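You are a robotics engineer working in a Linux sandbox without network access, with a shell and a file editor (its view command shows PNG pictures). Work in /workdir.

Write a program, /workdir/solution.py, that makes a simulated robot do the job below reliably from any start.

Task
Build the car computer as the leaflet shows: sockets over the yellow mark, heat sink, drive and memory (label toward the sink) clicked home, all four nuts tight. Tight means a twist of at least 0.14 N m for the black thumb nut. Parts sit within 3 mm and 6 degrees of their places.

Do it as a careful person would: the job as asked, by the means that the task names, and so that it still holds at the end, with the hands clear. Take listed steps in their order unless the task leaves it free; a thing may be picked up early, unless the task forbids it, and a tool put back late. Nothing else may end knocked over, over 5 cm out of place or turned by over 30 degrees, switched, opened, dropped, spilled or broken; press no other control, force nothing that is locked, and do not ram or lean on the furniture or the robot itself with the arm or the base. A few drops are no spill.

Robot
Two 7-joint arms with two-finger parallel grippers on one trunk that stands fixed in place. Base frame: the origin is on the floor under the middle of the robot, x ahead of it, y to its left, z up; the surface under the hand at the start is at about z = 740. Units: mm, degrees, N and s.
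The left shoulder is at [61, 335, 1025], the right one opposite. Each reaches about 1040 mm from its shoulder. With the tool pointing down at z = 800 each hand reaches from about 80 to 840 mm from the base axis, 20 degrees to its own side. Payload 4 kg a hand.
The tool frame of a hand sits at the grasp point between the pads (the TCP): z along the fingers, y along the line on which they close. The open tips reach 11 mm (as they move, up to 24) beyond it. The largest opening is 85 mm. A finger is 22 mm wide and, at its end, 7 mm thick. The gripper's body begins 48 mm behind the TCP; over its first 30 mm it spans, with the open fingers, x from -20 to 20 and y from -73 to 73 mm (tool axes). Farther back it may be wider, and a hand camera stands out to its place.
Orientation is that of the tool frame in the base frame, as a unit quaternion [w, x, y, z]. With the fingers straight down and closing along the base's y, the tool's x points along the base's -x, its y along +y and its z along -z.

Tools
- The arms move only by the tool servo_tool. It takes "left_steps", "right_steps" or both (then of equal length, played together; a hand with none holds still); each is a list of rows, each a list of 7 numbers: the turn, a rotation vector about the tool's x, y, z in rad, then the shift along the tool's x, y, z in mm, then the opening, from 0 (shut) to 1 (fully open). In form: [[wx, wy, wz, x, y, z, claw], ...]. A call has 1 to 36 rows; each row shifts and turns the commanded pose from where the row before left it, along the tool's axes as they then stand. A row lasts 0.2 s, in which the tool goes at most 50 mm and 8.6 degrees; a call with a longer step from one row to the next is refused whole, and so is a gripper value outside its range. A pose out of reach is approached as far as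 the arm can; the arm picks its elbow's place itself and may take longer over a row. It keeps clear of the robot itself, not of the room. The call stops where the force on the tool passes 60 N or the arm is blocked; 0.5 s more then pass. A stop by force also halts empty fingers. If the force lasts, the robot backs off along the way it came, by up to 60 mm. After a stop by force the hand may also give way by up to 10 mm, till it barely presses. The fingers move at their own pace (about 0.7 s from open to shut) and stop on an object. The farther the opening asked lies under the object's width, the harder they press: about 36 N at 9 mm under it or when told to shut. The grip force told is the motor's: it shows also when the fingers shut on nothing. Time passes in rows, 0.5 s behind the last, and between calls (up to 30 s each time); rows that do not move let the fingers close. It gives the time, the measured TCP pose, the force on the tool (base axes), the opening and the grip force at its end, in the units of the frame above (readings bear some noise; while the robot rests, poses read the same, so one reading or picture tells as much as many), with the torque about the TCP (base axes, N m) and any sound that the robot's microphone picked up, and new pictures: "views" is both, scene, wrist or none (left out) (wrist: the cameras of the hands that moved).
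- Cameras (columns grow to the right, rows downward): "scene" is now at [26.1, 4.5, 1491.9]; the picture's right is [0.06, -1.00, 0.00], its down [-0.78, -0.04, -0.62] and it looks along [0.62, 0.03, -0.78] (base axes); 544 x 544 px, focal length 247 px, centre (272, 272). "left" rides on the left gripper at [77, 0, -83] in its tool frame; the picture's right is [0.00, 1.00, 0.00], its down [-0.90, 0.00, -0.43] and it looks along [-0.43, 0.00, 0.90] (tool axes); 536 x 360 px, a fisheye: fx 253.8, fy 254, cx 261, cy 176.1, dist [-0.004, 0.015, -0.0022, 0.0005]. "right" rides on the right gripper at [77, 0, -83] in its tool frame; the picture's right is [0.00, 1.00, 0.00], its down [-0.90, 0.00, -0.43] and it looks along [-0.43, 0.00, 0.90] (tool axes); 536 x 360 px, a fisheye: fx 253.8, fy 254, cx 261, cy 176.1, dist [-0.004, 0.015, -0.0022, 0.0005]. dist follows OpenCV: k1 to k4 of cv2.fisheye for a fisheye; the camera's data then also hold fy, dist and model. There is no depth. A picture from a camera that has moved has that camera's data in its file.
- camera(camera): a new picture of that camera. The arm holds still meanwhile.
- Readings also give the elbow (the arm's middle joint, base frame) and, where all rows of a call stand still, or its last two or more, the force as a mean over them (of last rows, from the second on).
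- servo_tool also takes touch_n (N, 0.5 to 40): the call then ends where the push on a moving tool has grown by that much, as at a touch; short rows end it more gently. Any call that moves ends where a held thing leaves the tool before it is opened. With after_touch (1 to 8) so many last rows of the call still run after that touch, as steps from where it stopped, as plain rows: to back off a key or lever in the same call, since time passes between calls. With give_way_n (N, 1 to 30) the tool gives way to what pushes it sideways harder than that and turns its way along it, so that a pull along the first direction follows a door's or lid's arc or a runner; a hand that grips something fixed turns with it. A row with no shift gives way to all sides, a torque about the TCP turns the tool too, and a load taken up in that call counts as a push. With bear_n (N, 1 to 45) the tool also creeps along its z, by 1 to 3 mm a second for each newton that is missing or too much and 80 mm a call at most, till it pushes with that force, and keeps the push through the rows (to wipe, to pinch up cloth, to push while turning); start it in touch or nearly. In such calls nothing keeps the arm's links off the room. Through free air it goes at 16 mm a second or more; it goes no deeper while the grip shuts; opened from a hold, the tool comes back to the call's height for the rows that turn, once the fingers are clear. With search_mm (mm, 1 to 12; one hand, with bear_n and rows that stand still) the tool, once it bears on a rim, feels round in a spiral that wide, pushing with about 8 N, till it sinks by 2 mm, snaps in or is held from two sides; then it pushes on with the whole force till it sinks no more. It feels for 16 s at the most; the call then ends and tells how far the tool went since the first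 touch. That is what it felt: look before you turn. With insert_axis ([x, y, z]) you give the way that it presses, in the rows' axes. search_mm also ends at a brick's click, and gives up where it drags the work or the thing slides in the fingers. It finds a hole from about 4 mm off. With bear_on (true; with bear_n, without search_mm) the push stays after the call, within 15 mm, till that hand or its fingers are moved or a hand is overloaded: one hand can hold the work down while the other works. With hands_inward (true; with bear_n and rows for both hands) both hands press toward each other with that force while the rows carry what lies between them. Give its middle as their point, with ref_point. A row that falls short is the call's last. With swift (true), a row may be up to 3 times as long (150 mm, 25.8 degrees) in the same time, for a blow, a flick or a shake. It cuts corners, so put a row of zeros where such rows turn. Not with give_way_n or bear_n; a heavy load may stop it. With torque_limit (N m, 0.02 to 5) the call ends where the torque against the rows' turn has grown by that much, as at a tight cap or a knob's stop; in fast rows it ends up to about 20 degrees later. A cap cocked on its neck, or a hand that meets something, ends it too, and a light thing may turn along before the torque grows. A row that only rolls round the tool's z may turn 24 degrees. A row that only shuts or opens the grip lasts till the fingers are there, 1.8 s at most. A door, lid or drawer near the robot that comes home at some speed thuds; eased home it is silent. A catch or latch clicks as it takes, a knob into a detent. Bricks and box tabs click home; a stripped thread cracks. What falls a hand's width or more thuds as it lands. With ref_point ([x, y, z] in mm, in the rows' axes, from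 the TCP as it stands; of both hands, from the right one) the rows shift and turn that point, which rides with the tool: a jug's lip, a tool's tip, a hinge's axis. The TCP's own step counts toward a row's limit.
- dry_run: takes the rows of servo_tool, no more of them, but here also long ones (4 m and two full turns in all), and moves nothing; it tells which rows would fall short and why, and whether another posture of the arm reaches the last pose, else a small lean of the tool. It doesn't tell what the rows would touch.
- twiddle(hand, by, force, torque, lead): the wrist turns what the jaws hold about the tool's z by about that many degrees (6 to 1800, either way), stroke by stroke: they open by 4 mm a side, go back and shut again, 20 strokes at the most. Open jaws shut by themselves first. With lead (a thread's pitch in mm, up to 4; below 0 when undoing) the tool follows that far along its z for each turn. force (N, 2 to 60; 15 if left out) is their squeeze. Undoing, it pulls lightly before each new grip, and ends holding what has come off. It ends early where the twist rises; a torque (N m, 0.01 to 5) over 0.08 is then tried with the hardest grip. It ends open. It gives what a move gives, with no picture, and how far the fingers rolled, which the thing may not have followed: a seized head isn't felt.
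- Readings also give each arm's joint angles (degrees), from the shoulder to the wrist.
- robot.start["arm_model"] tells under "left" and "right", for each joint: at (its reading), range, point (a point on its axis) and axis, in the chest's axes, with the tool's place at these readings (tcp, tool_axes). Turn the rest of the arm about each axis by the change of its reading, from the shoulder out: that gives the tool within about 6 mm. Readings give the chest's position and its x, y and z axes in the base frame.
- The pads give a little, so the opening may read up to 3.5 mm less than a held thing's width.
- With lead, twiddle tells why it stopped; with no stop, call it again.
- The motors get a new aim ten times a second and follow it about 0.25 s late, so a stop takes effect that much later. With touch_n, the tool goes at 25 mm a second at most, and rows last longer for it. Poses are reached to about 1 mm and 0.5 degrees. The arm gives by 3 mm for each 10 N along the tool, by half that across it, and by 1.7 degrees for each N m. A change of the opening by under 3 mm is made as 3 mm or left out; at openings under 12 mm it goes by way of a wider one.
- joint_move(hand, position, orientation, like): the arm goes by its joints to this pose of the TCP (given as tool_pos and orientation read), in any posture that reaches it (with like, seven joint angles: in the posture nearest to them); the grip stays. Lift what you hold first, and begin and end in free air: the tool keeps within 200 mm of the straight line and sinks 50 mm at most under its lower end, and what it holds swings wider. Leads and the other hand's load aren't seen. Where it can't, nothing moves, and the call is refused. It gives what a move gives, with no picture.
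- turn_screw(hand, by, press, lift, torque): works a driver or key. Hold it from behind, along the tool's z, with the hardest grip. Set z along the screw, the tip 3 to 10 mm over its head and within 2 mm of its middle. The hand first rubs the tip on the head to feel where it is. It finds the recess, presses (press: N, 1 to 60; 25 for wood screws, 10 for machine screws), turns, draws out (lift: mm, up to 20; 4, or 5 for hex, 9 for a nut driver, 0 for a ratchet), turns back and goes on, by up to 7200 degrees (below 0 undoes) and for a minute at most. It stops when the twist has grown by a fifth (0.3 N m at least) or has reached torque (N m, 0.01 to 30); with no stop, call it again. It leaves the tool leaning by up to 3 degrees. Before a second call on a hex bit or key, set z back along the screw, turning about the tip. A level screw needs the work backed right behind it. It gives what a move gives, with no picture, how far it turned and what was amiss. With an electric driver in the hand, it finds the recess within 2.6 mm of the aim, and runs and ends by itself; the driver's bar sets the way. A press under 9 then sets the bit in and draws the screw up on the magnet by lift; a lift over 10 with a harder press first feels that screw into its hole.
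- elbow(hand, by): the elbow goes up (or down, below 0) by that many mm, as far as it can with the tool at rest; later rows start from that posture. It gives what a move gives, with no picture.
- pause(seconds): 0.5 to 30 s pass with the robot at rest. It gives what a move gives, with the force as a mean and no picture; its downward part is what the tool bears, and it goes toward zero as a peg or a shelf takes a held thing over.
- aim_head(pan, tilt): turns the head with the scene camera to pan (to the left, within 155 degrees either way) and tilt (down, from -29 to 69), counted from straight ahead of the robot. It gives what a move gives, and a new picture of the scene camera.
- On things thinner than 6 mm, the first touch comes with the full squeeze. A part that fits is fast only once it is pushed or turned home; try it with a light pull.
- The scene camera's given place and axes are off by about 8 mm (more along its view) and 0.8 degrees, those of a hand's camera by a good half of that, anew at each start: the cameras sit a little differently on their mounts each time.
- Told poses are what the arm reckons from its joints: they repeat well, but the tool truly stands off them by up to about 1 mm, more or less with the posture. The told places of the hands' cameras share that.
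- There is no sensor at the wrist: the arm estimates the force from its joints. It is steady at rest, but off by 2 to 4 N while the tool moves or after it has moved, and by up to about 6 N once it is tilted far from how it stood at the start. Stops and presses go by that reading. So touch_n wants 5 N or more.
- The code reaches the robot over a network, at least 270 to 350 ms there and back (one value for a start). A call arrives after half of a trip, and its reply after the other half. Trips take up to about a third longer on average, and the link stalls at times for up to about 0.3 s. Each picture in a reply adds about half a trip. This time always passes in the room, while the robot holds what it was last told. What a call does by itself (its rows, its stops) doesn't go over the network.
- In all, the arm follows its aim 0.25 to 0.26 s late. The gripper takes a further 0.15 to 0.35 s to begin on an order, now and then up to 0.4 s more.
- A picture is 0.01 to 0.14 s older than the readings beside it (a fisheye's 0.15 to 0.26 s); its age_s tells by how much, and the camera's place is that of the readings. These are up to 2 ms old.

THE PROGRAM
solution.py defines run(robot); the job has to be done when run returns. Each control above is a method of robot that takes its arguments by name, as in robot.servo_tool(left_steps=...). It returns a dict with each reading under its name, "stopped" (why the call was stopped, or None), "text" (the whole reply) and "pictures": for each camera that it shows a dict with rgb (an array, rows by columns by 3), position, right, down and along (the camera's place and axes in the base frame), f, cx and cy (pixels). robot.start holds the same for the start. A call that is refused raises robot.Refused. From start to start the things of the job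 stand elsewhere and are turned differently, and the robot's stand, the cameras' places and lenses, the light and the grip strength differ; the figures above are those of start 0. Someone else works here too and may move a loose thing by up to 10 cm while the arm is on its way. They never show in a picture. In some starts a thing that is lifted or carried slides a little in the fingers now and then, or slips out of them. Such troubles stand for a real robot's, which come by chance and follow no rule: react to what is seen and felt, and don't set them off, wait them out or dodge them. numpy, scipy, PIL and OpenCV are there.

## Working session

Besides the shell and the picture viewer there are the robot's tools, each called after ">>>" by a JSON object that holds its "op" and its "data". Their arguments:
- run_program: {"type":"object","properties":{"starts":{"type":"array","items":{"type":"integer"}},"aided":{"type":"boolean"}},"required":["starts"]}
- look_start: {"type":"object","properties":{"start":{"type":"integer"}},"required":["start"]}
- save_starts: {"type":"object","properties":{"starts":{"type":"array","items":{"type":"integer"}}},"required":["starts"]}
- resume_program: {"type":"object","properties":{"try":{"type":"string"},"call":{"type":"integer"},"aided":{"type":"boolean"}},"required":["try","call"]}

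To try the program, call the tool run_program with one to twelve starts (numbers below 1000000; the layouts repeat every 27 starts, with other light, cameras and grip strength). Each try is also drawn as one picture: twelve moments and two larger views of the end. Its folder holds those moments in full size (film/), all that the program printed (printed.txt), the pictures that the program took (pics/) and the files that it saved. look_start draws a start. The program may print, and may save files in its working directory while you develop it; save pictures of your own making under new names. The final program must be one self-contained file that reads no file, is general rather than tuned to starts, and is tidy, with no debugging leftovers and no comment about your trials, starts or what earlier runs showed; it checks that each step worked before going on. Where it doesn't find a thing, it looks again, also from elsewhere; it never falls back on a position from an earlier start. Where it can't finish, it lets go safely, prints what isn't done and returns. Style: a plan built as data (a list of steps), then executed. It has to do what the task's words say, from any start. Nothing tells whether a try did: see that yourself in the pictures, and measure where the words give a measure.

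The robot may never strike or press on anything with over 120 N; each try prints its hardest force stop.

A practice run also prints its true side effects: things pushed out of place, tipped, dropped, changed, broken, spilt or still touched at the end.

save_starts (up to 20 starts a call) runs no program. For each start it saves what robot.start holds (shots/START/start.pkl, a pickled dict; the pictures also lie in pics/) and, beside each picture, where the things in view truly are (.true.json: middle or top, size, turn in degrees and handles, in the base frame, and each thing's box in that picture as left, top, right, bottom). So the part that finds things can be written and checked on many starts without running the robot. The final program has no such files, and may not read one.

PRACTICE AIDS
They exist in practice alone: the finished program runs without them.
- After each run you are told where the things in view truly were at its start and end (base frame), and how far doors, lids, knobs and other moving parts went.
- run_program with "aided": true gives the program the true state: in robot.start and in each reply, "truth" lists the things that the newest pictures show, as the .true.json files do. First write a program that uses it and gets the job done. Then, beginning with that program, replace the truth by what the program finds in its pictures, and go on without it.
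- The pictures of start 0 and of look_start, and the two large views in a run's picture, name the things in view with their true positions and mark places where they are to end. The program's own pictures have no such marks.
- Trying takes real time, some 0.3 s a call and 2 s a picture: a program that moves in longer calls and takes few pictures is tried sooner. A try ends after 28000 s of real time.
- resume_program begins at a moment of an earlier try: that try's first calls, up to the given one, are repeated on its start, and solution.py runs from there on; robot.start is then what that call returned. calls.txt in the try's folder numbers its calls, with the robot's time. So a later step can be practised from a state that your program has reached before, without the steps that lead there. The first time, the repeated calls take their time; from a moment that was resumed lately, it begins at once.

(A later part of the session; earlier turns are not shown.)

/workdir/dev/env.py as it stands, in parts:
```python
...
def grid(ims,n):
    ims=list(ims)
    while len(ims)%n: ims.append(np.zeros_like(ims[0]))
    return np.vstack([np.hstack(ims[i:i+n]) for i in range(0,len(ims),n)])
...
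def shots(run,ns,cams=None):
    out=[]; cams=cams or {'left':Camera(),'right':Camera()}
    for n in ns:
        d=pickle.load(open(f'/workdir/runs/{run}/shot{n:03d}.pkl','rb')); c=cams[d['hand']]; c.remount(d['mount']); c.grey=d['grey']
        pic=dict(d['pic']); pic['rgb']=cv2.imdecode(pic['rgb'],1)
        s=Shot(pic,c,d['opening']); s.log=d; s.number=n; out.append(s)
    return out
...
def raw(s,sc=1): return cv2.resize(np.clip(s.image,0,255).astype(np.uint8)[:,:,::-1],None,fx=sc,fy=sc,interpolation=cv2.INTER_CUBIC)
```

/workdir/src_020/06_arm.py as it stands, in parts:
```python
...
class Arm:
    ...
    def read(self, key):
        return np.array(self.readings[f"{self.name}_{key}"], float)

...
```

```bash
cd /workdir; grep -n "begin nut 4" runs/021_start37/log.txt; awk '/begin nut 4/{f=1} f' runs/021_start37/log.txt | cut -c1-220 | head -70; ls runs/021_start37 | grep -v shot; ls runs/021_start37/film
```

```text
436:[539|1558] === begin nut 4
[539|1558] === begin nut 4
[545|1566]  refresh #127,128 cpu 0.7 thumb nut(654.0,-322.8,754.5 y5.1 t179.9) m1.07 vs[1,0,0 y96.0 T180] | loose {'he': 0, 'sp': 0, 'th': 1}
[545|1566]  route way=True final=False cpu 0.8
[545|1566]  PICK left thumb nut cost 119 (654.0,-322.8,754.5 y5.1 t179.9) -> (418.2,-4.5,750.8 y120.0 t90.0) lean 60,30 grasp [ -0.  -18.6  -7.7]
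[547|1573]  swing left cpu 0.4 [  0.8  11.3   6.7 102.9  -1.4  65.9   6. ] -> [ 15.1  11.5  24.  103.3  -5.1  66.1  10.2]
[548|1579]   l servo 24 [ 650.3 -283.5  772.8] j[-50.  32. 105.] l60 e1093 F [ 2.8 -0.5  1.5] w35.3 
[549|1579]  measure #129 thumb nut True share 0.96 moved [-1.5 -0.5 -0.1] 0.0deg -> (652.6,-323.3,754.4 y5.1 t179.9)  vs[-0,-0,1 y96.0 T180]
[550|1580]   l servo 1 [ 649.8 -292.4  770.8] j[-49.  33. 103.] l60 e1087 F [ 3.2 -0.2  0.6] w35.3 
[551|1581]   l servo 1 [ 649.6 -292.1  769.8] j[-49.  33. 103.] l60 e1087 F [ 2.  -0.3 -0.4] w35.3 
[552|1583]   l servo 4 touch_n=11 [ 650.8 -305.   762.7] j[-49.  34. 102.] l60 e1074 F [2.7 0.3 1.7] w35.3 
[553|1584]   l servo 1 [ 650.6 -305.1  762.8] j[-49.  33. 102.] l60 e1075 F [2.6 0.4 2. ] w22.0 
[554|1586]   l servo 4 [ 650.5 -304.9  776.7] j[-49.  34. 100.] l60 e1086 F [ 3.  -0.4  0. ] w22.0 
[555|1594]   l servo 36 [424.8  -0.9 877.5] j[-41.  83. -34.] l30 e1310 F [ 0.8  0.2 -0.8] w22.0 
[556|1596]   l servo 4 [425.1  -0.9 789.2] j[-45.  74. -28.] l30 e1266 F [ 1.2 -0.8  2.3] w22.0 
[557|1596]  hold #130 share 0.12 change [-0.1 -0.   0.1] [ 0.1 -0.  -0. ] total [-0.1 -0.4  0.2] [ 0.1 -0.  -0. ]  vs[-1,0,0 y-40.0 T90]
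[558|1597]   l servo 1 [424.6  -1.  777.9] j[-45.  73. -28.] l30 e1260 F [ 1.6 -1.   0.5] w22.0 
[559|1599]   l servo 5 touch_n=9 [424.9  -0.8 769.1] j[-45.  73. -28.] l30 e1254 F [ 1.5 -0.2  3.9] w22.0 
[560|1601]   l servo 1 [424.7  -0.7 768. ] j[-45.  72. -27.] l29 e1255 F [ 1.5 -1.4  2. ] w31.7 
[561|1602]   l servo 2 [433.2   4.2 785.2] j[-44.  74. -28.] l30 e1263 F [ 1.6 -0.1 -0.2] w31.7 
[568|1614]  refresh #131,132 cpu 0.7 thumb nut(417.3,-1.5,749.4 y-59.3 t89.4) m1.17 vs[-0,-0,-2 y120.0 T90] | loose {'he': 0, 'sp': 0, 'th': 1}
[568|1614]  route way=True final=False cpu 0.5
[568|1614]  PICK left thumb nut cost 83 (417.3,-1.5,749.4 y-59.3 t89.4) -> (469.9,-69.3,740.0 y-30.0 t0.0) lean 44,45 grasp [ 0.  16.4 26.4]
[570|1626]   l servo 29 [380.1 -24.  783.7] j[49. 53. 37.] l44 e1281 F [-0.8 -0.7  3.7] w34.4 
[571|1626]  measure #133 thumb nut True share 0.74 moved [1.1 0.7 0.4] 0.3deg -> (418.4,-0.8,749.7 y-59.5 t89.4)  vs[1,0,-0 y120.0 T90]
[572|1627]   l servo 1 [386.4 -20.1 778.2] j[50. 52. 36.] l45 e1276 F [-2.3  0.6  3.3] w34.4 
[573|1629]   l servo 4 touch_n=11 [395.7 -14.9 767. ] j[51. 50. 36.] l45 e1268 F [-2.4 -0.2  2. ] w34.4 
[574|1631]   l servo 1 [395.7 -15.  767.4] j[51. 50. 36.] l45 e1269 F [-2.3 -0.2  2.1] w21.2 
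[575|1632]   l servo 4 [395.4 -14.2 781.3] j[51. 51. 37.] l45 e1279 F [-0.8  0.2  2.4] w21.2 
[576|1638]   l servo 25 [477.8 -55.  786.5] j[-18.  50. 112.] l45 e1209 F [1.  1.2 0. ] w21.2 
[577|1638]  hold #134 share 0.31 change [-0.  -0.2  0.2] [-0.1 -0.  -0. ] total [-0.  -0.4 -0.2] [-0.1 -0.  -0. ]  vs[-0,0,-4 y74.0 T0]
[578|1640]   l servo 1 [478.3 -55.6 776. ] j[-18.  49. 112.] l45 e1201 F [ 1.5 -0.6  1.5] w21.2 
[579|1642]   l servo 6 touch_n=9 [478.3 -55.1 766.2] j[-19.  49. 114.] l45 e1196 F [ 1.2 -0.8  1.6] w21.2 
[580|1643]   l servo 1 [478.2 -55.2 765.8] j[-19.  48. 114.] l45 e1196 F [2.4 0.4 0.4] w30.4 
[581|1644]   l servo 2 [485.3 -43.6 780.6] j[-19.  50. 114.] l45 e1206 F [ 0.4 -1.2  0.7] w30.4 
[587|1654]  refresh #135,136 cpu 0.4 thumb nut(470.0,-70.3,739.9 y-9.9 t0.1) m1.22 vs[0,-0,0 y75.0 T0] | loose {'he': 0, 'sp': 0, 'th': 1}
[587|1654]  route way=True final=True cpu 0.0
[587|1654]  PICK left thumb nut cost 0 (470.0,-70.3,739.9 y50.1 t0.1) -> (602.6,-47.0,817.6 y53.2 t0.0) lean 0,0 grasp [ 0.   0.  28.2]
[588|1657]   l servo 9 [470.3 -70.6 791.1] j[-10.  53.   3.] l0 e1290 F [-0.5  0.2  1.7] w34.0 
[589|1657]  measure #137 thumb nut True share 0.68 moved [ 0.3 -0.5 -0.1] 0.1deg -> (470.4,-70.9,739.8 y50.1 t0.1)  vs[0,-1,1 y75.0 T0]
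[590|1659]   l servo 1 [470.7 -70.8 782.2] j[-10.  52.   3.] l0 e1286 F [ 0.3 -1.1  0.7] w34.0 
[591|1660]   l servo 4 touch_n=11 [470.4 -71.  767.9] j[-10.  50.   3.] l0 e1279 F [-0.4 -0.6  2.2] w34.0 
[592|1662]   l servo 1 [470.4 -71.  768.3] j[-10.  50.   3.] l0 e1280 F [-0.4 -0.7  2.5] w22.0 
[593|1664]   l servo 4 [470.6 -71.  782.2] j[-10.  52.   3.] l0 e1287 F [ 0.4 -1.   1.5] w22.0 
[593|1665] !! nut 4: the thumb nut slipped out of the fingers
[593|1665]  recover
[594|1666]   l servo 1 [470.4 -70.7 848.1] j[-9. 60.  2.] l0 e1316 F [0.6 0.2 0.3] w10.1 
[602|1680]  measure #138,139 top plate True share 0.72 moved [-0.4 -0.1 -0.3] 0.5deg -> (643.1,9.3,817.3 y3.7 t0.2)  vs[0,0,-0 y-86.0 T0]
[602|1680]  height_in #138,139 thumb nut None share 0.00  vs[-87,-6,0 y-56.0 T0]
[611|1699]  height_in #138,139,140,141,142 thumb nut None share 0.05  vs[-87,-6,0 y-56.0 T0]
[626|1728]  refresh #143,144,145,146,147 cpu 1.9 | loose {'he': 0, 'sp': 0, 'th': 0}
[664|1778] stock #148-159 cpu 6 cloth 16
[664|1778]        work board(708.7,21.6,752.0 y0.1 t0.0) m1.24 vs[1,-0,-1 y-90.0 T0]
[664|1778]        base plate(643.1,9.3,758.0 y3.7 t0.0) m1.42 vs[0,-1,0 y-86.0 T0]
[664|1778]        main board(643.1,9.3,769.6 y3.7 t0.0) m1.00 vs[-0,-1,-0 y-86.0 T0]
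[664|1778]        heat sink(642.1,25.3,772.6 y3.7 t0.0) m1.00 vs[0,-1,1 y4.0 T0]
[664|1778]        flash drive(645.2,-23.6,771.6 y3.7 t0.0) m1.00 vs[0,-1,0 y-86.0 T0]
[664|1778]        memory card(683.0,11.9,770.6 y3.7 t0.0) m1.00 vs[-0,-0,-0 y-86.0 T0]
[664|1778]        spacer(683.5,66.0,769.6 y3.7 t0.0) m1.00 vs[89,6,0 y-33.0 T0]
[664|1778]        spacer(690.4,-41.8,769.6 y3.7 t0.0) m1.00 vs[88,5,0 y117.0 T0]
[664|1778]        spacer(595.7,60.4,769.6 y3.7 t0.0) m1.00 vs[1,0,0 y-33.0 T0]
[664|1778]        spacer(602.6,-47.4,769.6 y3.7 t0.0) m1.00 vs[1,-0,0 y117.0 T0]
[664|1778]        top plate(643.1,9.3,817.6 y3.7 t0.0) m1.00 vs[0,0,-0 y-86.0 T0]
[664|1778]        thumb nut(683.5,66.0,817.6 y3.7 t0.0) m1.00 vs[89,5,0 y-32.0 T0]
[664|1778]        thumb nut(690.4,-41.8,817.6 y3.7 t0.0) m1.00 vs[0,-1,0 y-56.0 T0]
[664|1778]        thumb nut(595.7,60.4,817.6 y3.7 t0.0) m1.00 vs[1,-1,0 y-32.0 T0]
[664|1778]        thumb nut(694.8,-34.0,828.8 y-13.9 t3.8) m0.62 vs[5,7,11 y-56.0 T0]
[679|1810]  refresh #160,161,162,163,164 cpu 2.7 | loose {'he': 0, 'sp': 0, 'th': 0}
[717|1862] stock #165-176 cpu 5 cloth 12
[717|1862]        work board(708.6,21.6,752.0 y0.1 t0.0) m1.24 vs[1,-0,-1 y-90.0 T0]
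[717|1862]        base plate(643.1,9.3,758.0 y3.7 t0.0) m1.42 vs[0,-1,0 y-86.0 T0]
calls.txt
film
film.png
log.txt
pics
printed.txt
solution.py
00_0s.png
01_51s.png
02_105s.png
03_232s.png
04_360s.png
05_558s.png
06_818s.png
07_1072s.png
08_1420s.png
09_1905s.png
10_2344s.png
11_2851s.png
```

```bash
cd /workdir; cat > /tmp/t2.py <<'E'
exec(open('/workdir/dev/env.py').read())
S=shots('021_start37',[137,143,144,145,146,147,153,159,148])
cv2.imwrite('/workdir/v/a.png',grid([raw(s) for s in S],3))
E
python3 /tmp/t2.py; cat runs/021_start37/printed.txt | tail -12; sed -n 590,600p runs/021_start37/calls.txt | cut -c1-250
```

```text
drive: the flash drive slipped out of the fingers
nut 4: the thumb nut slipped out of the fingers
nut 4: no loose thumb nut is to be seen
nut 4: no loose thumb nut is to be seen
nut 4: no loose thumb nut is to be seen
nut 4: no loose thumb nut is to be seen
nut 4: no loose thumb nut is to be seen
Not done: nut 4
590 1657.4 s camera
591 1658.6 s servo_tool
592 1660.2 s servo_tool
593 1661.8 s servo_tool
594 1663.5 s servo_tool
595 1664.9 s servo_tool
596 1666.1 s servo_tool
597 1668.1 s servo_tool
598 1671.3 s servo_tool
599 1674.5 s servo_tool
600 1675.6 s servo_tool
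```

View /workdir/v/a.png

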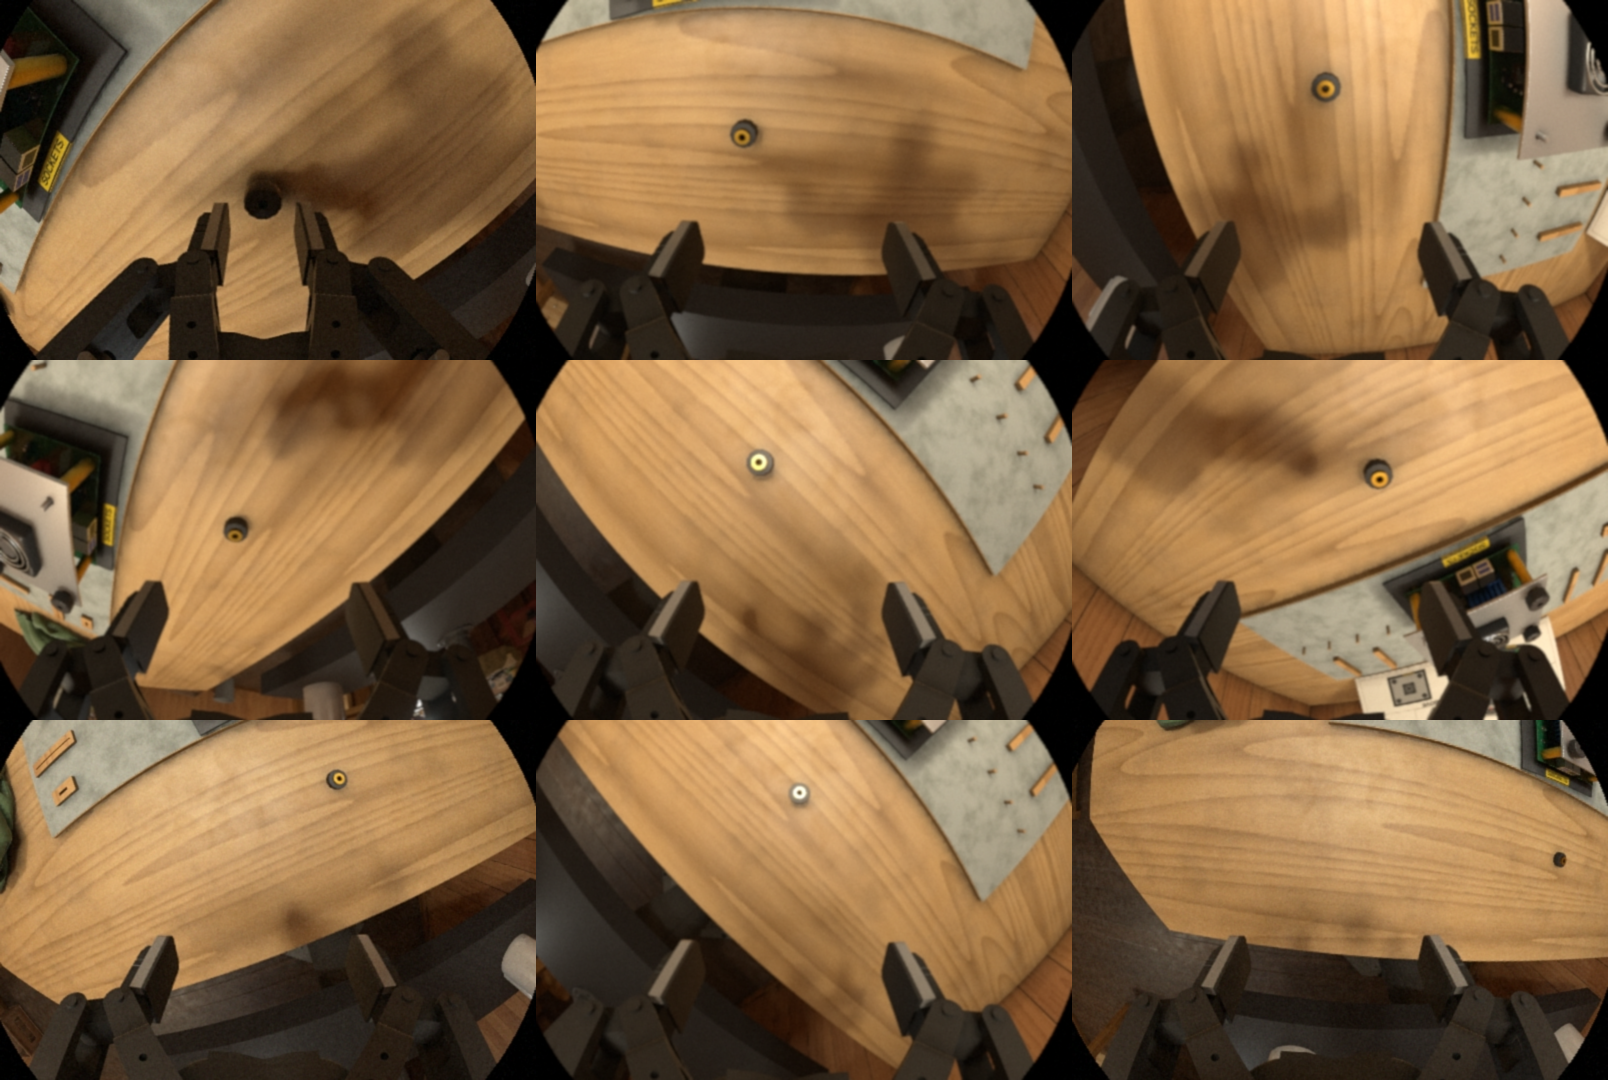

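View /workdir/runs/021_start37/film.png

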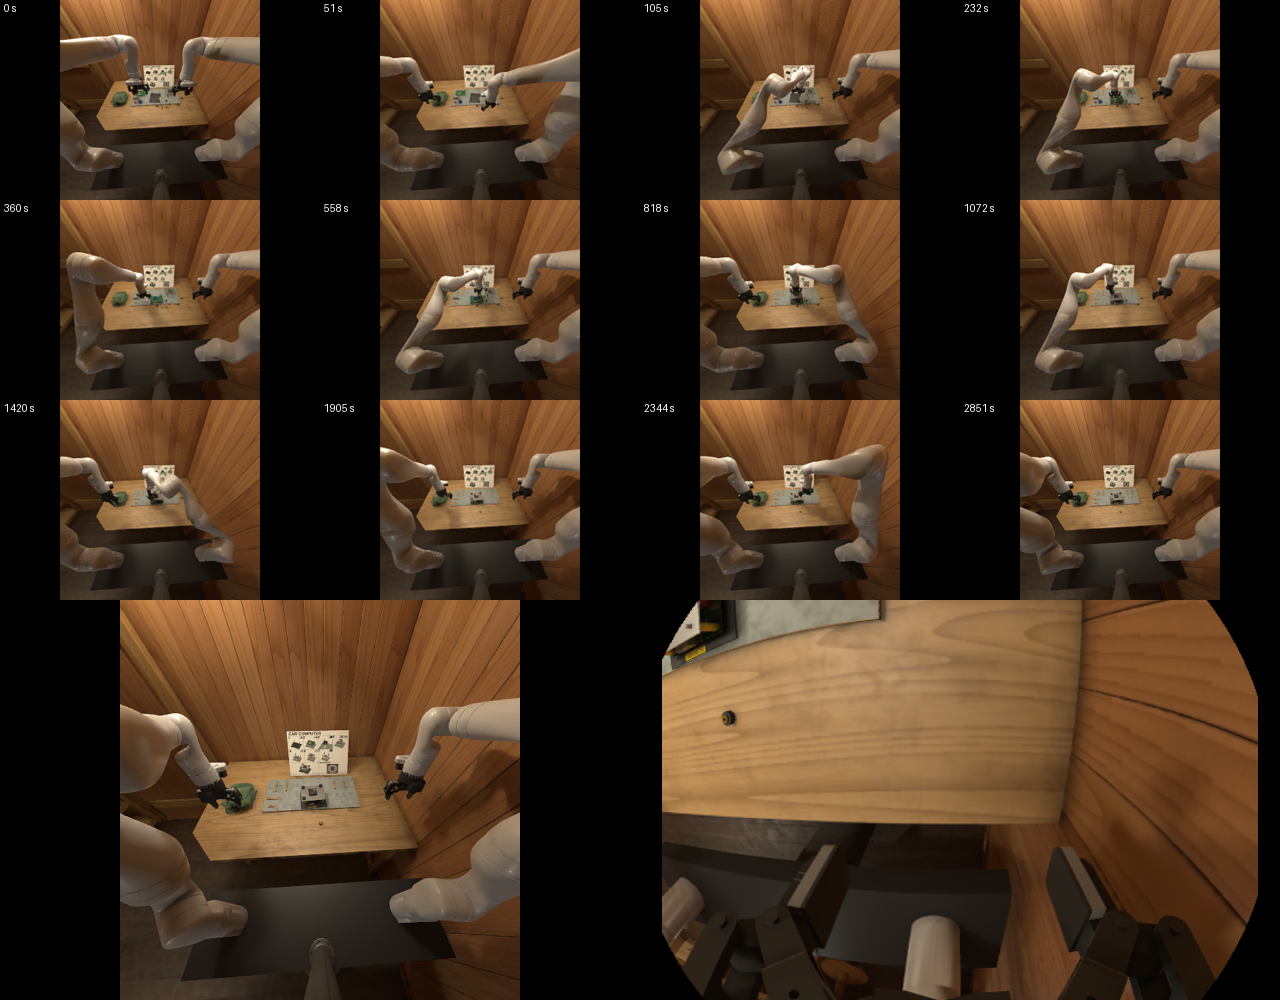

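```bash
cd /workdir; cat src/05_search* src/04_parts*
```

```text
# ---------------------------------------------------------------- finding things

def ramp(values, none, full):
    return np.clip((values - none) / (full - none), 0, 1)


def filled(values):
    """A colour's map with each patch filled out to its hull, so that a label counts to the thing that bears it."""
    for contour in cv2.findContours((values > 0.5).astype(np.uint8), cv2.RETR_EXTERNAL, cv2.CHAIN_APPROX_SIMPLE)[0]:
        cv2.fillConvexPoly(values, cv2.convexHull(contour), 1.0)
    return values


def colour_maps(shot):
    """How surely each pixel has each colour."""
    logs = np.log(shot.image + 4) - shot.camera.grey.astype(np.float32)
    level, red, blue = logs[..., 1], logs[..., 0] - logs[..., 1], logs[..., 2] - logs[..., 1]
    plain = ramp(blue, -0.33, -0.2) * ramp(red, -0.3, -0.18) * ramp(red, 0.4, 0.28)
    neutral = ramp(np.maximum(np.abs(red), np.abs(blue)), 0.2, 0.1)
    bluish, dark = ramp(blue - red, 0.1, 0.45) * ramp(blue, -0.05, 0.15), ramp(level, -0.4, -0.95) * plain
    brass, shade = ramp(blue, -0.5, -0.8) * ramp(red, -0.1, 0.05), np.log(shot.image[..., 2] + 12)
    roughness = cv2.GaussianBlur(np.abs(shade - cv2.GaussianBlur(shade, (0, 0), 2)), (0, 0), 2.5)
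    return {
        "brass": brass,
        "gilt": np.maximum(brass, ramp(level, 0.25, 0.4)),
        "green": ramp(red, -0.08, -0.25) * ramp(blue, 0.1, -0.05),
        "blue": np.maximum(bluish, 0.6 * ramp(level, -1.5, -2) * plain),
        "smooth blue": bluish * ramp(roughness, 0.06, 0.025),
        "red": filled(ramp(red, 0.5, 0.8) * ramp(blue, -0.7, -0.45)),
        "dark": dark,
        "card": np.maximum(filled(bluish.copy()), 0.6 * dark),
        "slate": ramp(level, -0.25, -0.5) * neutral,
        "grey": ramp(level, -0.7, -0.4) * neutral,
    }


def open_view(shot):
    """Which pixels show the room rather than the gripper or the lens's rim."""
    height, width = shot.image.shape[:2]
    pixels = np.stack(np.meshgrid(np.arange(2, width, 4), np.arange(2, height, 4)), -1).reshape(-1, 2)
    seen = shot.sees(shot.pose[:3, 3] + 200 * shot.rays(pixels), margin=3).reshape(height // 4, -1)
    return cv2.resize(seen.astype(np.float32), (width, height), interpolation=cv2.INTER_NEAREST)


class Votes:
    """For a grid of points over the table, the share of the shots that see each colour there.

    `floor` holds, for each column of the grid, the top of what is known to lie there.
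    """

    STEP, RISE = 2.5, 4.0

    def __init__(self, shots, low, high, top):
        self.shots, self.low = shots, np.array([*low, TABLE + 0.5])
        self.steps = np.array([self.STEP, self.STEP, self.RISE])
        self.shape = tuple(np.ceil((np.array([*high, top]) - self.low) / self.steps).astype(int))
        self.floor = np.full(self.shape[:2], TABLE, np.float32)
        views, self.colours = np.zeros(self.shape, np.float32), {}
        for shot in shots:
            first, last = (np.clip(self.cell(shot.pose[:3, 3] + r)[:2], 0, self.shape[:2]) for r in (-330, 330))
            if (last <= first).any():
                continue
            window = np.s_[first[0]:last[0], first[1]:last[1]]
            ground = self.place(np.stack(np.mgrid[(*window, slice(1))], -1))[:, :, 0]
            pixels = np.stack([shot.project(ground + level * self.RISE * UP).astype(np.float32)
                               for level in range(self.shape[2])], 2).reshape(len(ground), -1, 2)
            usable = open_view(shot)

            def gather(values):
                return cv2.remap(values * usable, pixels, None, cv2.INTER_LINEAR).reshape(*ground.shape[:2], -1)

            views[window] += gather(1)
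            for colour, values in colour_maps(shot).items():
                self.colours.setdefault(colour, np.zeros(self.shape, np.float32))[window] += gather(values)
        if not self.colours:
            raise Trouble("the cameras could not get a view of the place")
        for values in self.colours.values():
            values /= np.maximum(views, 1.5)

    def cell(self, points):
        return np.round((points - self.low) / self.steps).astype(int)

    def place(self, cells):
        return self.low + cells * self.steps

    def at(self, colour, points):
        cells = np.clip(self.cell(points), 0, np.array(self.shape) - 1)
        return self.colours[colour][cells[..., 0], cells[..., 1], cells[..., 2]]

    def explain(self, thing):
        """Builds a known thing into the floor and takes out the votes that it accounts for."""
        for solid in thing.kind.solids:
            corners = apply(thing.pose, solid.corners())
            outline = cv2.convexHull(self.cell(corners)[:, 1::-1].astype(np.int32))
            top = np.sort(corners[:, 2])[len(corners) // 2]
            self.floor = np.maximum(self.floor, cv2.fillConvexPoly(np.zeros_like(self.floor), outline, top))
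        if thing.kind is WORK:
            return
        corners = thing.points
        first, last = np.clip(self.cell(np.array([corners.min(0) - 12, corners.max(0) + 15])), 0, self.shape)
        window = tuple(slice(a, b) for a, b in zip(first, last))
        points = apply(inverse(thing.pose), self.place(np.stack(np.mgrid[window], -1)))
        shape, points = points.shape[:3], points.reshape(-1, 3)
        outside = (thing.kind.distance(points) > 2.5).reshape(shape)
        for values in self.colours.values():
            values[window] *= outside
        for solid, colour, _ in thing.kind.marks:
            self.colours[colour][window] *= (solid.distance(points) > 10).reshape(shape)

    def template(self, kind, rest):
        """The (points, colour, weight) whose votes add up to the score of a pose."""
        patches = [(apply(rest, points), colour, weight) for points, colour, weight in kind.patches]
        body, shell = patches[0][0][:, 2], apply(rest, kind.shell)
        shell = shell[(shell[:, 2] > body.min()) & (shell[:, 2] < body.max())][:64]
        return [*patches, (shell, patches[0][1], -1)]

    def score(self, kind, pose):
        return sum(weight * self.at(colour, points).mean() for points, colour, weight in self.template(kind, pose))

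    def search(self, kind, rests, least, allowed=None):
        """Yields, best first, the places where the kind's colours show, each as poses sorted by their score."""
        stride, pad, levels = 1 + int(kind.size / 70), int(max(kind.size, 100) / self.STEP) + 10, self.shape[2]
        above = np.minimum((self.floor[..., None] - TABLE) / self.RISE + np.arange(5), levels - 1).astype(int)
        density = np.take_along_axis(self.colours[kind.patches[0][1]], above, 2).max(2)
        cells = stride * np.argwhere(cv2.blur(density, (int(kind.size / 3),) * 2)[::stride, ::stride] > 0.25)
        if allowed:
            cells = cells[allowed(self.low[:2] + self.STEP * cells)]
        if not len(cells):
            return
        floor = np.pad(cv2.erode(self.floor, np.ones((5, 5))), pad, constant_values=TABLE)
        padded = {colour: np.pad(self.colours[colour], ((pad, pad), (pad, pad), (0, 0)))
                  for _, colour, _ in kind.patches}
        origins = (cells + pad) @ (floor.shape[1], 1)

        def columns(points):
            return origins + (np.round(points[:, :2] / self.STEP).astype(int) @ (floor.shape[1], 1))[:, None]

        scores, heights = np.zeros((2, len(rests), len(cells)), np.float32)
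        for score, height, rest in zip(scores, heights, rests):
            feet = apply(rest, kind.feet).astype(np.float32)
            height += (floor.take(columns(feet)) - feet[:, 2:]).max(0) + feet[:, 2].min()
            for points, colour, weight in self.template(kind, rest):
                level = np.clip((height + (points[:, 2:] - self.low[2])) / self.RISE + 0.5, 0, levels - 1)
                score += weight * padded[colour].take(columns(points) * levels + level.astype(int)).mean(0)
        places = self.low[:2] + self.STEP * cells
        while scores.max() > least:
            away = np.linalg.norm(places - places[scores.max(0).argmax()], axis=1)
            near = np.flatnonzero(away < 8 + kind.size / 10)
            best = near[scores[:, near].argmax(1)]
            order = np.argsort(-scores[np.arange(len(best)), best])
            yield [shifted(rests[k], np.r_[places[best[k]], heights[k, best[k]]]) for k in order]
            scores[:, away < 0.8 * kind.size + 5] = 0


class Thing:
    def __init__(self, kind, pose, match=0.0):
        self.kind, self.pose, self.match, self.fitted = kind, pose, match, False

    @property
    def middle(self):
        return apply(self.pose, self.kind.middle)

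    @property
    def points(self):
        return apply(self.pose, self.kind.points)

    def distance(self, points):
        return self.kind.distance(apply(inverse(self.pose), points))

    def covers(self, point):
        """Whether the point is over or under the thing."""
        return (np.abs(apply(inverse(self.pose), point))[:2] < self.kind.bounds.high[:2]).all()

    def lose(self):
        """Notes that it has fallen: it is to be looked for round the place under it."""
        self.pose, self.match = self.kind.resting(np.eye(3), np.r_[self.middle[:2], TABLE]), 0.0


def covers_of(things):
    return [(thing.kind.solids, thing.pose) for thing in things]


def best_shots(shots, point, count):
    seeing = [shot for shot in shots if shot.sees(np.array([point]))[0]]
    return sorted(seeing, key=lambda shot: np.linalg.norm(shot.pose[:3, 3] - point))[:count]


def lies_flat(pose):
    return np.abs(pose[2, :3]).max() > 0.9993


def resting_slack(pose):
    """How far a thing may be off a resting pose: little in height and tilt where it lies flat."""
    return (3, 3, 0.3, 0.3, 0.3, 8) if lies_flat(pose) else (3, 3, 3, 7, 7, 8)


def plausible(kind, pose, others):
    """Whether a thing at this pose neither floats nor lies inside another."""
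    body, points = apply(pose, kind.patches[0][0]), apply(pose, kind.points)
    if any((other.distance(body) < -0.5).mean() > 0.2 for other in others):
        return False
    return points[:, 2].min() < TABLE + 4 or any(other.distance(points).min() < 4 for other in others)


def evidence(thing, shots, covers):
    """How well the thing's telltale spots show their colour: from -1 to 1, and 0 where they are hidden."""
    total = 0.0
    for shot, (points, colour) in itertools.product(shots, thing.kind.telltales):
        points = apply(thing.pose, points)
        shown = sample(colour_maps(shot)[colour], shot.project(points)[None])[0]
        total += np.mean((2 * shown - 1) * shot.sees(points, covers + covers_of([thing]), -0.5)) / len(shots)
    return total


def recognise(kind, guesses, votes, others, lookalikes):
    """Of the guessed poses and their lookalikes, the one whose outline and colours match best; or None."""
    middle = apply(guesses[0], kind.middle)
    shots = best_shots(votes.shots, middle, 3 if kind.size < 45 else 5)
    others = [other for other in others if other.distance(np.array([middle]))[0] < kind.size + 30]
    classes = [list(itertools.islice((guess for guess in guesses if lies_flat(guess) == level
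                                      and (kind is BASE or plausible(kind, guess, others))), 7))
               for level in (True, False)]
    if not shots or not any(classes):
        return None

    def judged(pose, share):
        points = apply(pose, kind.points)
        sunk = max([TABLE - points[:, 2].min(), *(-other.distance(points).min() for other in others)])
        doubt = 0.05 * np.clip(sunk - 2, 0, 4) + 0.06 * (not lies_flat(pose))
        return Thing(kind, pose, share + 0.5 * votes.score(kind, pose) - doubt)

    covers = covers_of(others)
    trials = [(Thing(kind, guess), resting_slack(guess)) for guess in classes[0] + classes[1]]
    for reaches, keep in (((6, 4, 2) if kind.size < 100 else (14, 10, 6, 4, 2), 4), ((3, 2, 1.5), 1)):
        trials = [(judged(*fit(kind.solids, thing.pose, shots, slack, reaches, covers)), slack)
                  for thing, slack in trials]
        trials = sorted(trials, key=lambda trial: -trial[0].match)[:keep]
    best, slack = trials[0]
    if kind.size > 45 or best.match < 0.5:
        return best
    best = max(best, judged(*fit_widely(kind.solids, best.pose, shots, slack, covers, good=0.85)),
               key=lambda thing: thing.match)
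    rivals = [judged(*fit(kind.solids, best.pose @ flip, shots, slack, (4, 2.5, 1.5, 1.5), covers))
              for flip in lookalikes if not kind.holder or tilt_of(best.pose @ flip) < 135]
    shots = best_shots(votes.shots, middle, 5)
    return max(rivals, key=lambda thing: thing.match + 0.5 * evidence(thing, shots, covers), default=best)


# ---------------------------------------------------------------- the kit

TABLE = 740.0
FINGERS_DOWN = np.diag([-1.0, 1.0, -1.0])


def inside(solids, count, shell=0.0):
    """Evenly scattered points in the solids or, with shell, in a layer that far round them."""
    corners = corners_of(solids)
    points = np.random.default_rng(1).uniform(corners.min(0) - 2 * shell, corners.max(0) + 2 * shell, (20000, 3))
    depth = np.min([solid.distance(points) for solid in solids], axis=0)
    return points[(depth > shell) & (depth < 2 * shell) if shell else depth <= 0][:count]


def turns(tilts, yaws=(0,), ways=(0, 90, 180, 270)):
    """Rotations by each yaw, then over by each tilt about the level axis at each heading."""
    return [spin(spin(UP, way)[:, 0], tilt) @ spin(UP, yaw)
            for tilt in tilts for way in (ways if tilt % 180 else (0,)) for yaw in yaws]


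def spun(rotations, step, tilts=(0,), span=360):
    """The rotations, tipped to four sides by each tilt, then turned about the vertical in steps."""
    return [spin(UP, yaw) @ tip @ turn for turn in rotations for tip in turns(tilts) for yaw in range(0, span, step)]


def rolled(*tilts):
    return turns(tilts, ways=[0])


class Grasp:
    """A tool pose in a part's frame whose pads, closing across `width`, pinch the point `at`.

    The tips reach `bite` beyond that point or, where `floor` is given, down to that height.
    `dip` is how much lower the hand is sent so that the tips surely touch the ground.
    """

    def __init__(self, at, width, yaw, pitch, floor=None, bite=None, aside=0.0, cost=0.0, dip=0.0):
        turn = spin(UP, yaw) @ FINGERS_DOWN @ spin((0, 1, 0), pitch)
        if floor is not None:
            bite = (at[2] - floor - 11 * abs(turn[2, 0])) / -turn[2, 2]
        self.pose = frame(at + turn @ (aside, 0, bite - tip_reach(width)), turn)
        self.pinch = frame(at, turn)
        self.width, self.cost, self.dip = width, cost, dip


def top_grasps(at, width, yaws, pitches, floors, asides=(0,)):
    """Grasps from above; the upright, central one down to the first floor is liked best."""
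    return [Grasp(at, width, yaw, pitch, floor, None, aside, abs(pitch) + 2 * abs(floor - floors[0]) + abs(aside))
            for yaw in yaws for pitch in sorted({*pitches, *np.negative(pitches)})
            for floor in floors for aside in asides]


def tipping_grasps(at, width, pitches, bites, yaws=(90,)):
    """Slanting grasps across a part's x, for turning it over."""
    return [Grasp(at, width, yaw, sign * pitch, bite=bite, aside=aside, cost=4 * (bites[0] - bite) + abs(aside))
            for yaw in yaws for pitch in pitches for sign in (1, -1) for bite in bites for aside in (0, 3, -3)]


def edge_grasps(thickness, width, height, dip):
    """Grasps across y for a part that lies on its face: one corner of each pad reaches down to the ground."""
    return [Grasp((sign * facing * (0.4 - thickness / 2), 0, height), width, 90 - 90 * facing, sign * pitch,
                  bite=0, aside=11 * -sign, cost=5, dip=dip)
            for facing in (1, -1) for sign in (1, -1) for pitch in (28, 36, 45, 54, 62, 89)]


# Where a part goes: the kind of thing it goes on, its pose there, and how far above that it starts to go in.
Seat = namedtuple("Seat", "on pose entry")


class Kind(Body):
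    """A sort of thing: its shape, where it shows which colour, how it may rest and be grasped.

    patches: (solid, colour, weight) with the main colour first. twins: the moves that leave it the same.
    rests: the rotations it usually has; tumbles: further ones after a fall; sides: those it may be laid down in.
    tipping: further grasps, only for putting it down again. holder: the only seat in which it stands upright.
    lookalikes: the moves that leave it nearly the same; telltales: (solid, colour) of spots that tell these apart.
    """

    def __init__(self, name, solids, patches, rests, tumbles=(), sides=(), grasps=(), tipping=(),
                 twins=(np.eye(4),), count=1, holder=None, lookalikes=(), telltales=()):
        super().__init__(solids)
        self.name, self.count, self.twins, self.holder = name, count, np.array(twins), holder
        self.grasps, self.tipping, self.sides = grasps, tipping, sides
        self.lookalikes, self.telltales = lookalikes, [(inside([solid], 30), colour) for solid, colour in telltales]
        main = patches[0][0].corners()
        self.middle = main.mean(0)
        self.size = np.linalg.norm(main - self.middle, axis=1).max()
        self.marks = patches[1:]
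        self.patches = [(inside([solid], 48), colour, weight) for solid, colour, weight in patches]
        self.shell = inside([patches[0][0]], 2000, 3 + self.size / 60)
        self.feet = np.r_[corners_of(solids[:2]), self.patches[0][0]]
        self.rests = [self.resting(turn, np.array([0, 0, -holder.entry if holder else 0])) for turn in rests]
        self.tumbles = [self.resting(turn, np.zeros(3)) for turn in tumbles]

    def resting(self, turn, spot):
        """The pose with this rotation whose middle is over the spot and whose lowest point is at its height."""
        return frame(spot - np.r_[(turn @ self.middle)[:2], (self.points @ turn[2]).min()], turn)

    def grounded(self, pose):
        """The pose set square on the table, on the work board or in the holder, if it nearly is so."""
        steepest = pose[:3, np.abs(pose[2, :3]).argmax()]
        turn = swing(steepest * steepest[2], UP) @ pose[:3, :3]
        for height in (12 + self.holder.pose[2, 3],) if self.holder and tilt_of(pose) < 5 else (0, 12):
            square = self.resting(turn, np.r_[apply(pose, self.middle)[:2], TABLE + height])
            if np.less(gap(square, pose), (3.5, 2.2)).all():
                return square
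        return pose


def spins(step):
    return [flat(0, 0, 0, yaw) for yaw in range(0, 360, step)]


def flips(height, axes):
    """No move, then half turns about some of the axes x, y and z, taken through a point at this height."""
    halves = [np.eye(3), *(spin(np.eye(3)["xyz".index(axis)], 180) for axis in axes)]
    return [frame(height * UP, turn) @ frame(-height * UP) for turn in halves]


# Plates and board: origin amid the holes on the top face, sockets and yellow mark toward -x.
STUDS = [(44.0, 54.0), (44.0, -54.0), (-44.0, 54.0), (-44.0, -54.0)]
ALL_ROUND, UPRIGHT, ON_FACES = range(0, 360, 10), rolled(0), turns([90], ways=[90, 270])
ON_SIDES = turns([90], (0, 180), [0])

WORK = Kind("work board",
            [Box((-140, -300, -12), (140, 300, -0.1)), Box((-140, -300, 0), (140, 300, 0), "any"),
             Box((-50, 205, 0), (-30, 285, 6)), Box((-110, 225, 0), (-90, 265, 7.3)),
             Box((16, 160, 0), (111, 240, 10)), Box((16, -240, 0), (111, -160, 10)),
             *[Rod(-35, -125 - 45 * k, 2, 0, 12, "brass") for k in range(4)]],
            [(Box((-140, -300, -2), (140, 300, 2)), "grey", 1)],
            turns([0], range(-30, 31, 2)))
BASE = Kind("base plate",
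            [Box((-68, -80, -6), (68, 80, 0), "dark"), Box((-67, -14.5, 0), (-55.6, 36, 0), "brass"),
             *[Rod(x, y, 4.8, 0, 10) for x, y in STUDS], *[Rod(x, y, 4.8, 10, 10, "brass") for x, y in STUDS],
             *[Rod(x, y, 2.1, 10, 68, "any") for x, y in STUDS]],
            [(Box((-68, -80, -2), (68, 80, 2)), "slate", 1), (Box((-66, -13, -1), (-57, 35, 1)), "brass", 0.5)],
            turns([0, 7], ALL_ROUND),
            grasps=[grasp for x, y in STUDS for yaw in (90, -90)
                    for grasp in top_grasps((x, y, 34), 4, [heading((x, y)) + yaw], [0, 15], [16, 24])])
BOARD = Kind("main board",
             [Box((-54, -64, -1.6), (54, 64, 0)), Box((-54.1, -64.1, 0), (54.1, 64.1, 0), "green"),
              *[Rod(x, y, 2.9, 0, 0, "not green") for x, y in STUDS],
              Box((-23, -7, 0), (23, 39, 6), "dark"), Box((36, -37, 0), (44, 37, 7.5), "light"),
              Box((-4.9, -43.9, 0), (4.9, -22.1, 9), "red"), Box((-54.7, -6, 0), (-36.3, 28, 16.3), "any")],
             [(Box((-54, -64, -2), (54, 64, 2)), "green", 1.2), (Box((-4, -43, 2), (4, -23, 8)), "red", 0.4)],
             spun(UPRIGHT, 10), spun(UPRIGHT, 10, [8, 20, 35]),
             grasps=top_grasps((0, 16, 4), 46, [0, 180], [0, 6, 12, 18], [1.3]))
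PLATE = Kind("top plate",
             [Box((-57.6, -70, -3), (57.6, 70, 0), "any"), Box((-23.9, -23.9, 0), (23.9, 23.9, 13), "dark"),
              *[Rod(x, y, 2.4, 0, 0, "dark") for x, y in STUDS]],
             [(Box((-24, -24, 0), (24, 24, 13)), "dark", 1.2)],
             spun(UPRIGHT, 10, span=180), spun(UPRIGHT, 10, [8, 20, 35], 180),
             grasps=top_grasps((0, 0, 8), 49, [0, 90, 180, 270], [0, 8, 16, 24], [2]), twins=spins(180))

# Small parts: origin amid the lower end. Card and drive are thin along x, the card's label toward -x.
SINK = Kind("heat sink",
            [Box((-19.9, -19.9, 0), (19.9, 19.9, 26), "dark blue")],
            [(Box((-20, -20, 0), (20, 20, 26)), "blue", 1)],
            turns([0, 17, 33], range(0, 90, 15)), spun(rolled(90), 15, [0, 17], 180), ON_SIDES,
            top_grasps((0, 0, 18), 40, [90, 270], [0, 12], [8, 13]),
            [*tipping_grasps((0, 0, 17), 40, [15, 30, 45, 60], [7, 3]),
             *tipping_grasps((0, 0, 9), 40, [120, 135, 150], [7, 3])], spins(90),
            lookalikes=flips(13, "x"), telltales=[(Box((-14, -14, 0), (14, 14, 0.1)), "smooth blue")])
CARD = Kind("memory card",
            [Box((-0.5, -33.7, 5.2), (0.5, 33.7, 30), "dark blue"), Box((-0.5, -33.7, 0), (0.5, 33.7, 5.2), "any"),
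             *[Box((-1.6, y - 6, 8.7), (1.6, y + 6, 25.7), "not blue") for y in (-24, -8, 8, 24)],
             Box((-1.9, -23, 10.6), (-1.62, 23, 24), "light")],
            [(Box((-1.5, -34, 6), (1.5, 34, 30)), "card", 1.5)],
            spun(UPRIGHT, 10), spun(ON_FACES, 10, [0, 17]), ON_FACES,
            top_grasps((0, 0, 23), 3, [90, 270], [0, 12], [18]), edge_grasps(3.2, 67.6, 22, 1.5),
            holder=Seat(WORK, frame((-40, 245, 1)), 5),
            lookalikes=flips(17.6, "xyz"), telltales=[(Box((-0.5, -32, 1.5), (0.5, 32, 3.5)), "gilt")])
DRIVE = Kind("flash drive",
             [Box((-3.8, -12.2, 7), (3.8, 12.2, 35), "red"), Box((-2.2, -6, 0), (2.2, 6, 7), "any"),
              *[Box((x, -10, 14.2), (x + 0.28, 10, 30.2), "light") for x in (-4.1, 3.82)]],
             [(Box((-4, -12, 7), (4, 12, 35)), "red", 1.3)],
             turns([0], range(-90, 90, 10)), spun(ON_FACES[:1], 12, [0, 20]) + spun(rolled(90), 12),
             ON_FACES + ON_SIDES, top_grasps((0, 0, 27), 8, [90, 270], [0, 12], [19]),
             edge_grasps(7.6, 24.4, 22, 0) + tipping_grasps((0, 0, 26), 8, [30, 45, 60, 90], [4, 0], (90, 270)),
             holder=Seat(WORK, frame((-100, 245, 1)), 6.3), lookalikes=flips(21, "x"))
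SPACER = Kind("spacer",
              [Rod(0, 0, 5.9, 0, 45, "brass"), Rod(0, 0, 2.6, 45, 45, "dark")],
              [(Rod(0, 0, 5, 0, 45), "brass", 1)],
              UPRIGHT + spun(rolled(90), 12, span=180) + spun(rolled(72), 30), spun(rolled(80, 55), 20), ON_SIDES,
              top_grasps((0, 0, 36), 12, [90], [0, 15], [27, 33], [0, 4, -4]),
              tipping_grasps((0, 0, 35), 12, [30, 45, 60, 75, 90], [4, 2, 1, 0, -1]),
              [twin @ flip for twin in spins(15) for flip in flips(22.5, "x")], 4)
NUT = Kind("thumb nut",
           [Rod(0, 0, 10.8, 4.5, 15, "dark"), Rod(0, 0, 5.9, 0, 4.5, "brass"), Rod(0, 0, 2.6, 15, 15, "dark")],
           [(Rod(0, 0, 10.5, 4.5, 15), "dark", 1), (Rod(0, 0, 5.5, 0, 4), "brass", 0.2)],
           rolled(0, 180) + spun(rolled(90), 30) + spun(rolled(40, 140), 45), spun(rolled(20, 65, 115, 160), 45),
           ON_SIDES, top_grasps((0, 0, 10), 22, [90], [0], [4, 7], [0, 4, -4]),
           [*tipping_grasps((0, 0, 10), 22, range(15, 91, 15), [6, 4, 3, 2, 1]),
            *tipping_grasps((0, 0, 6.5), 22, range(105, 180, 15), [6, 4, 3, 2, 1])], spins(10), 4)
```

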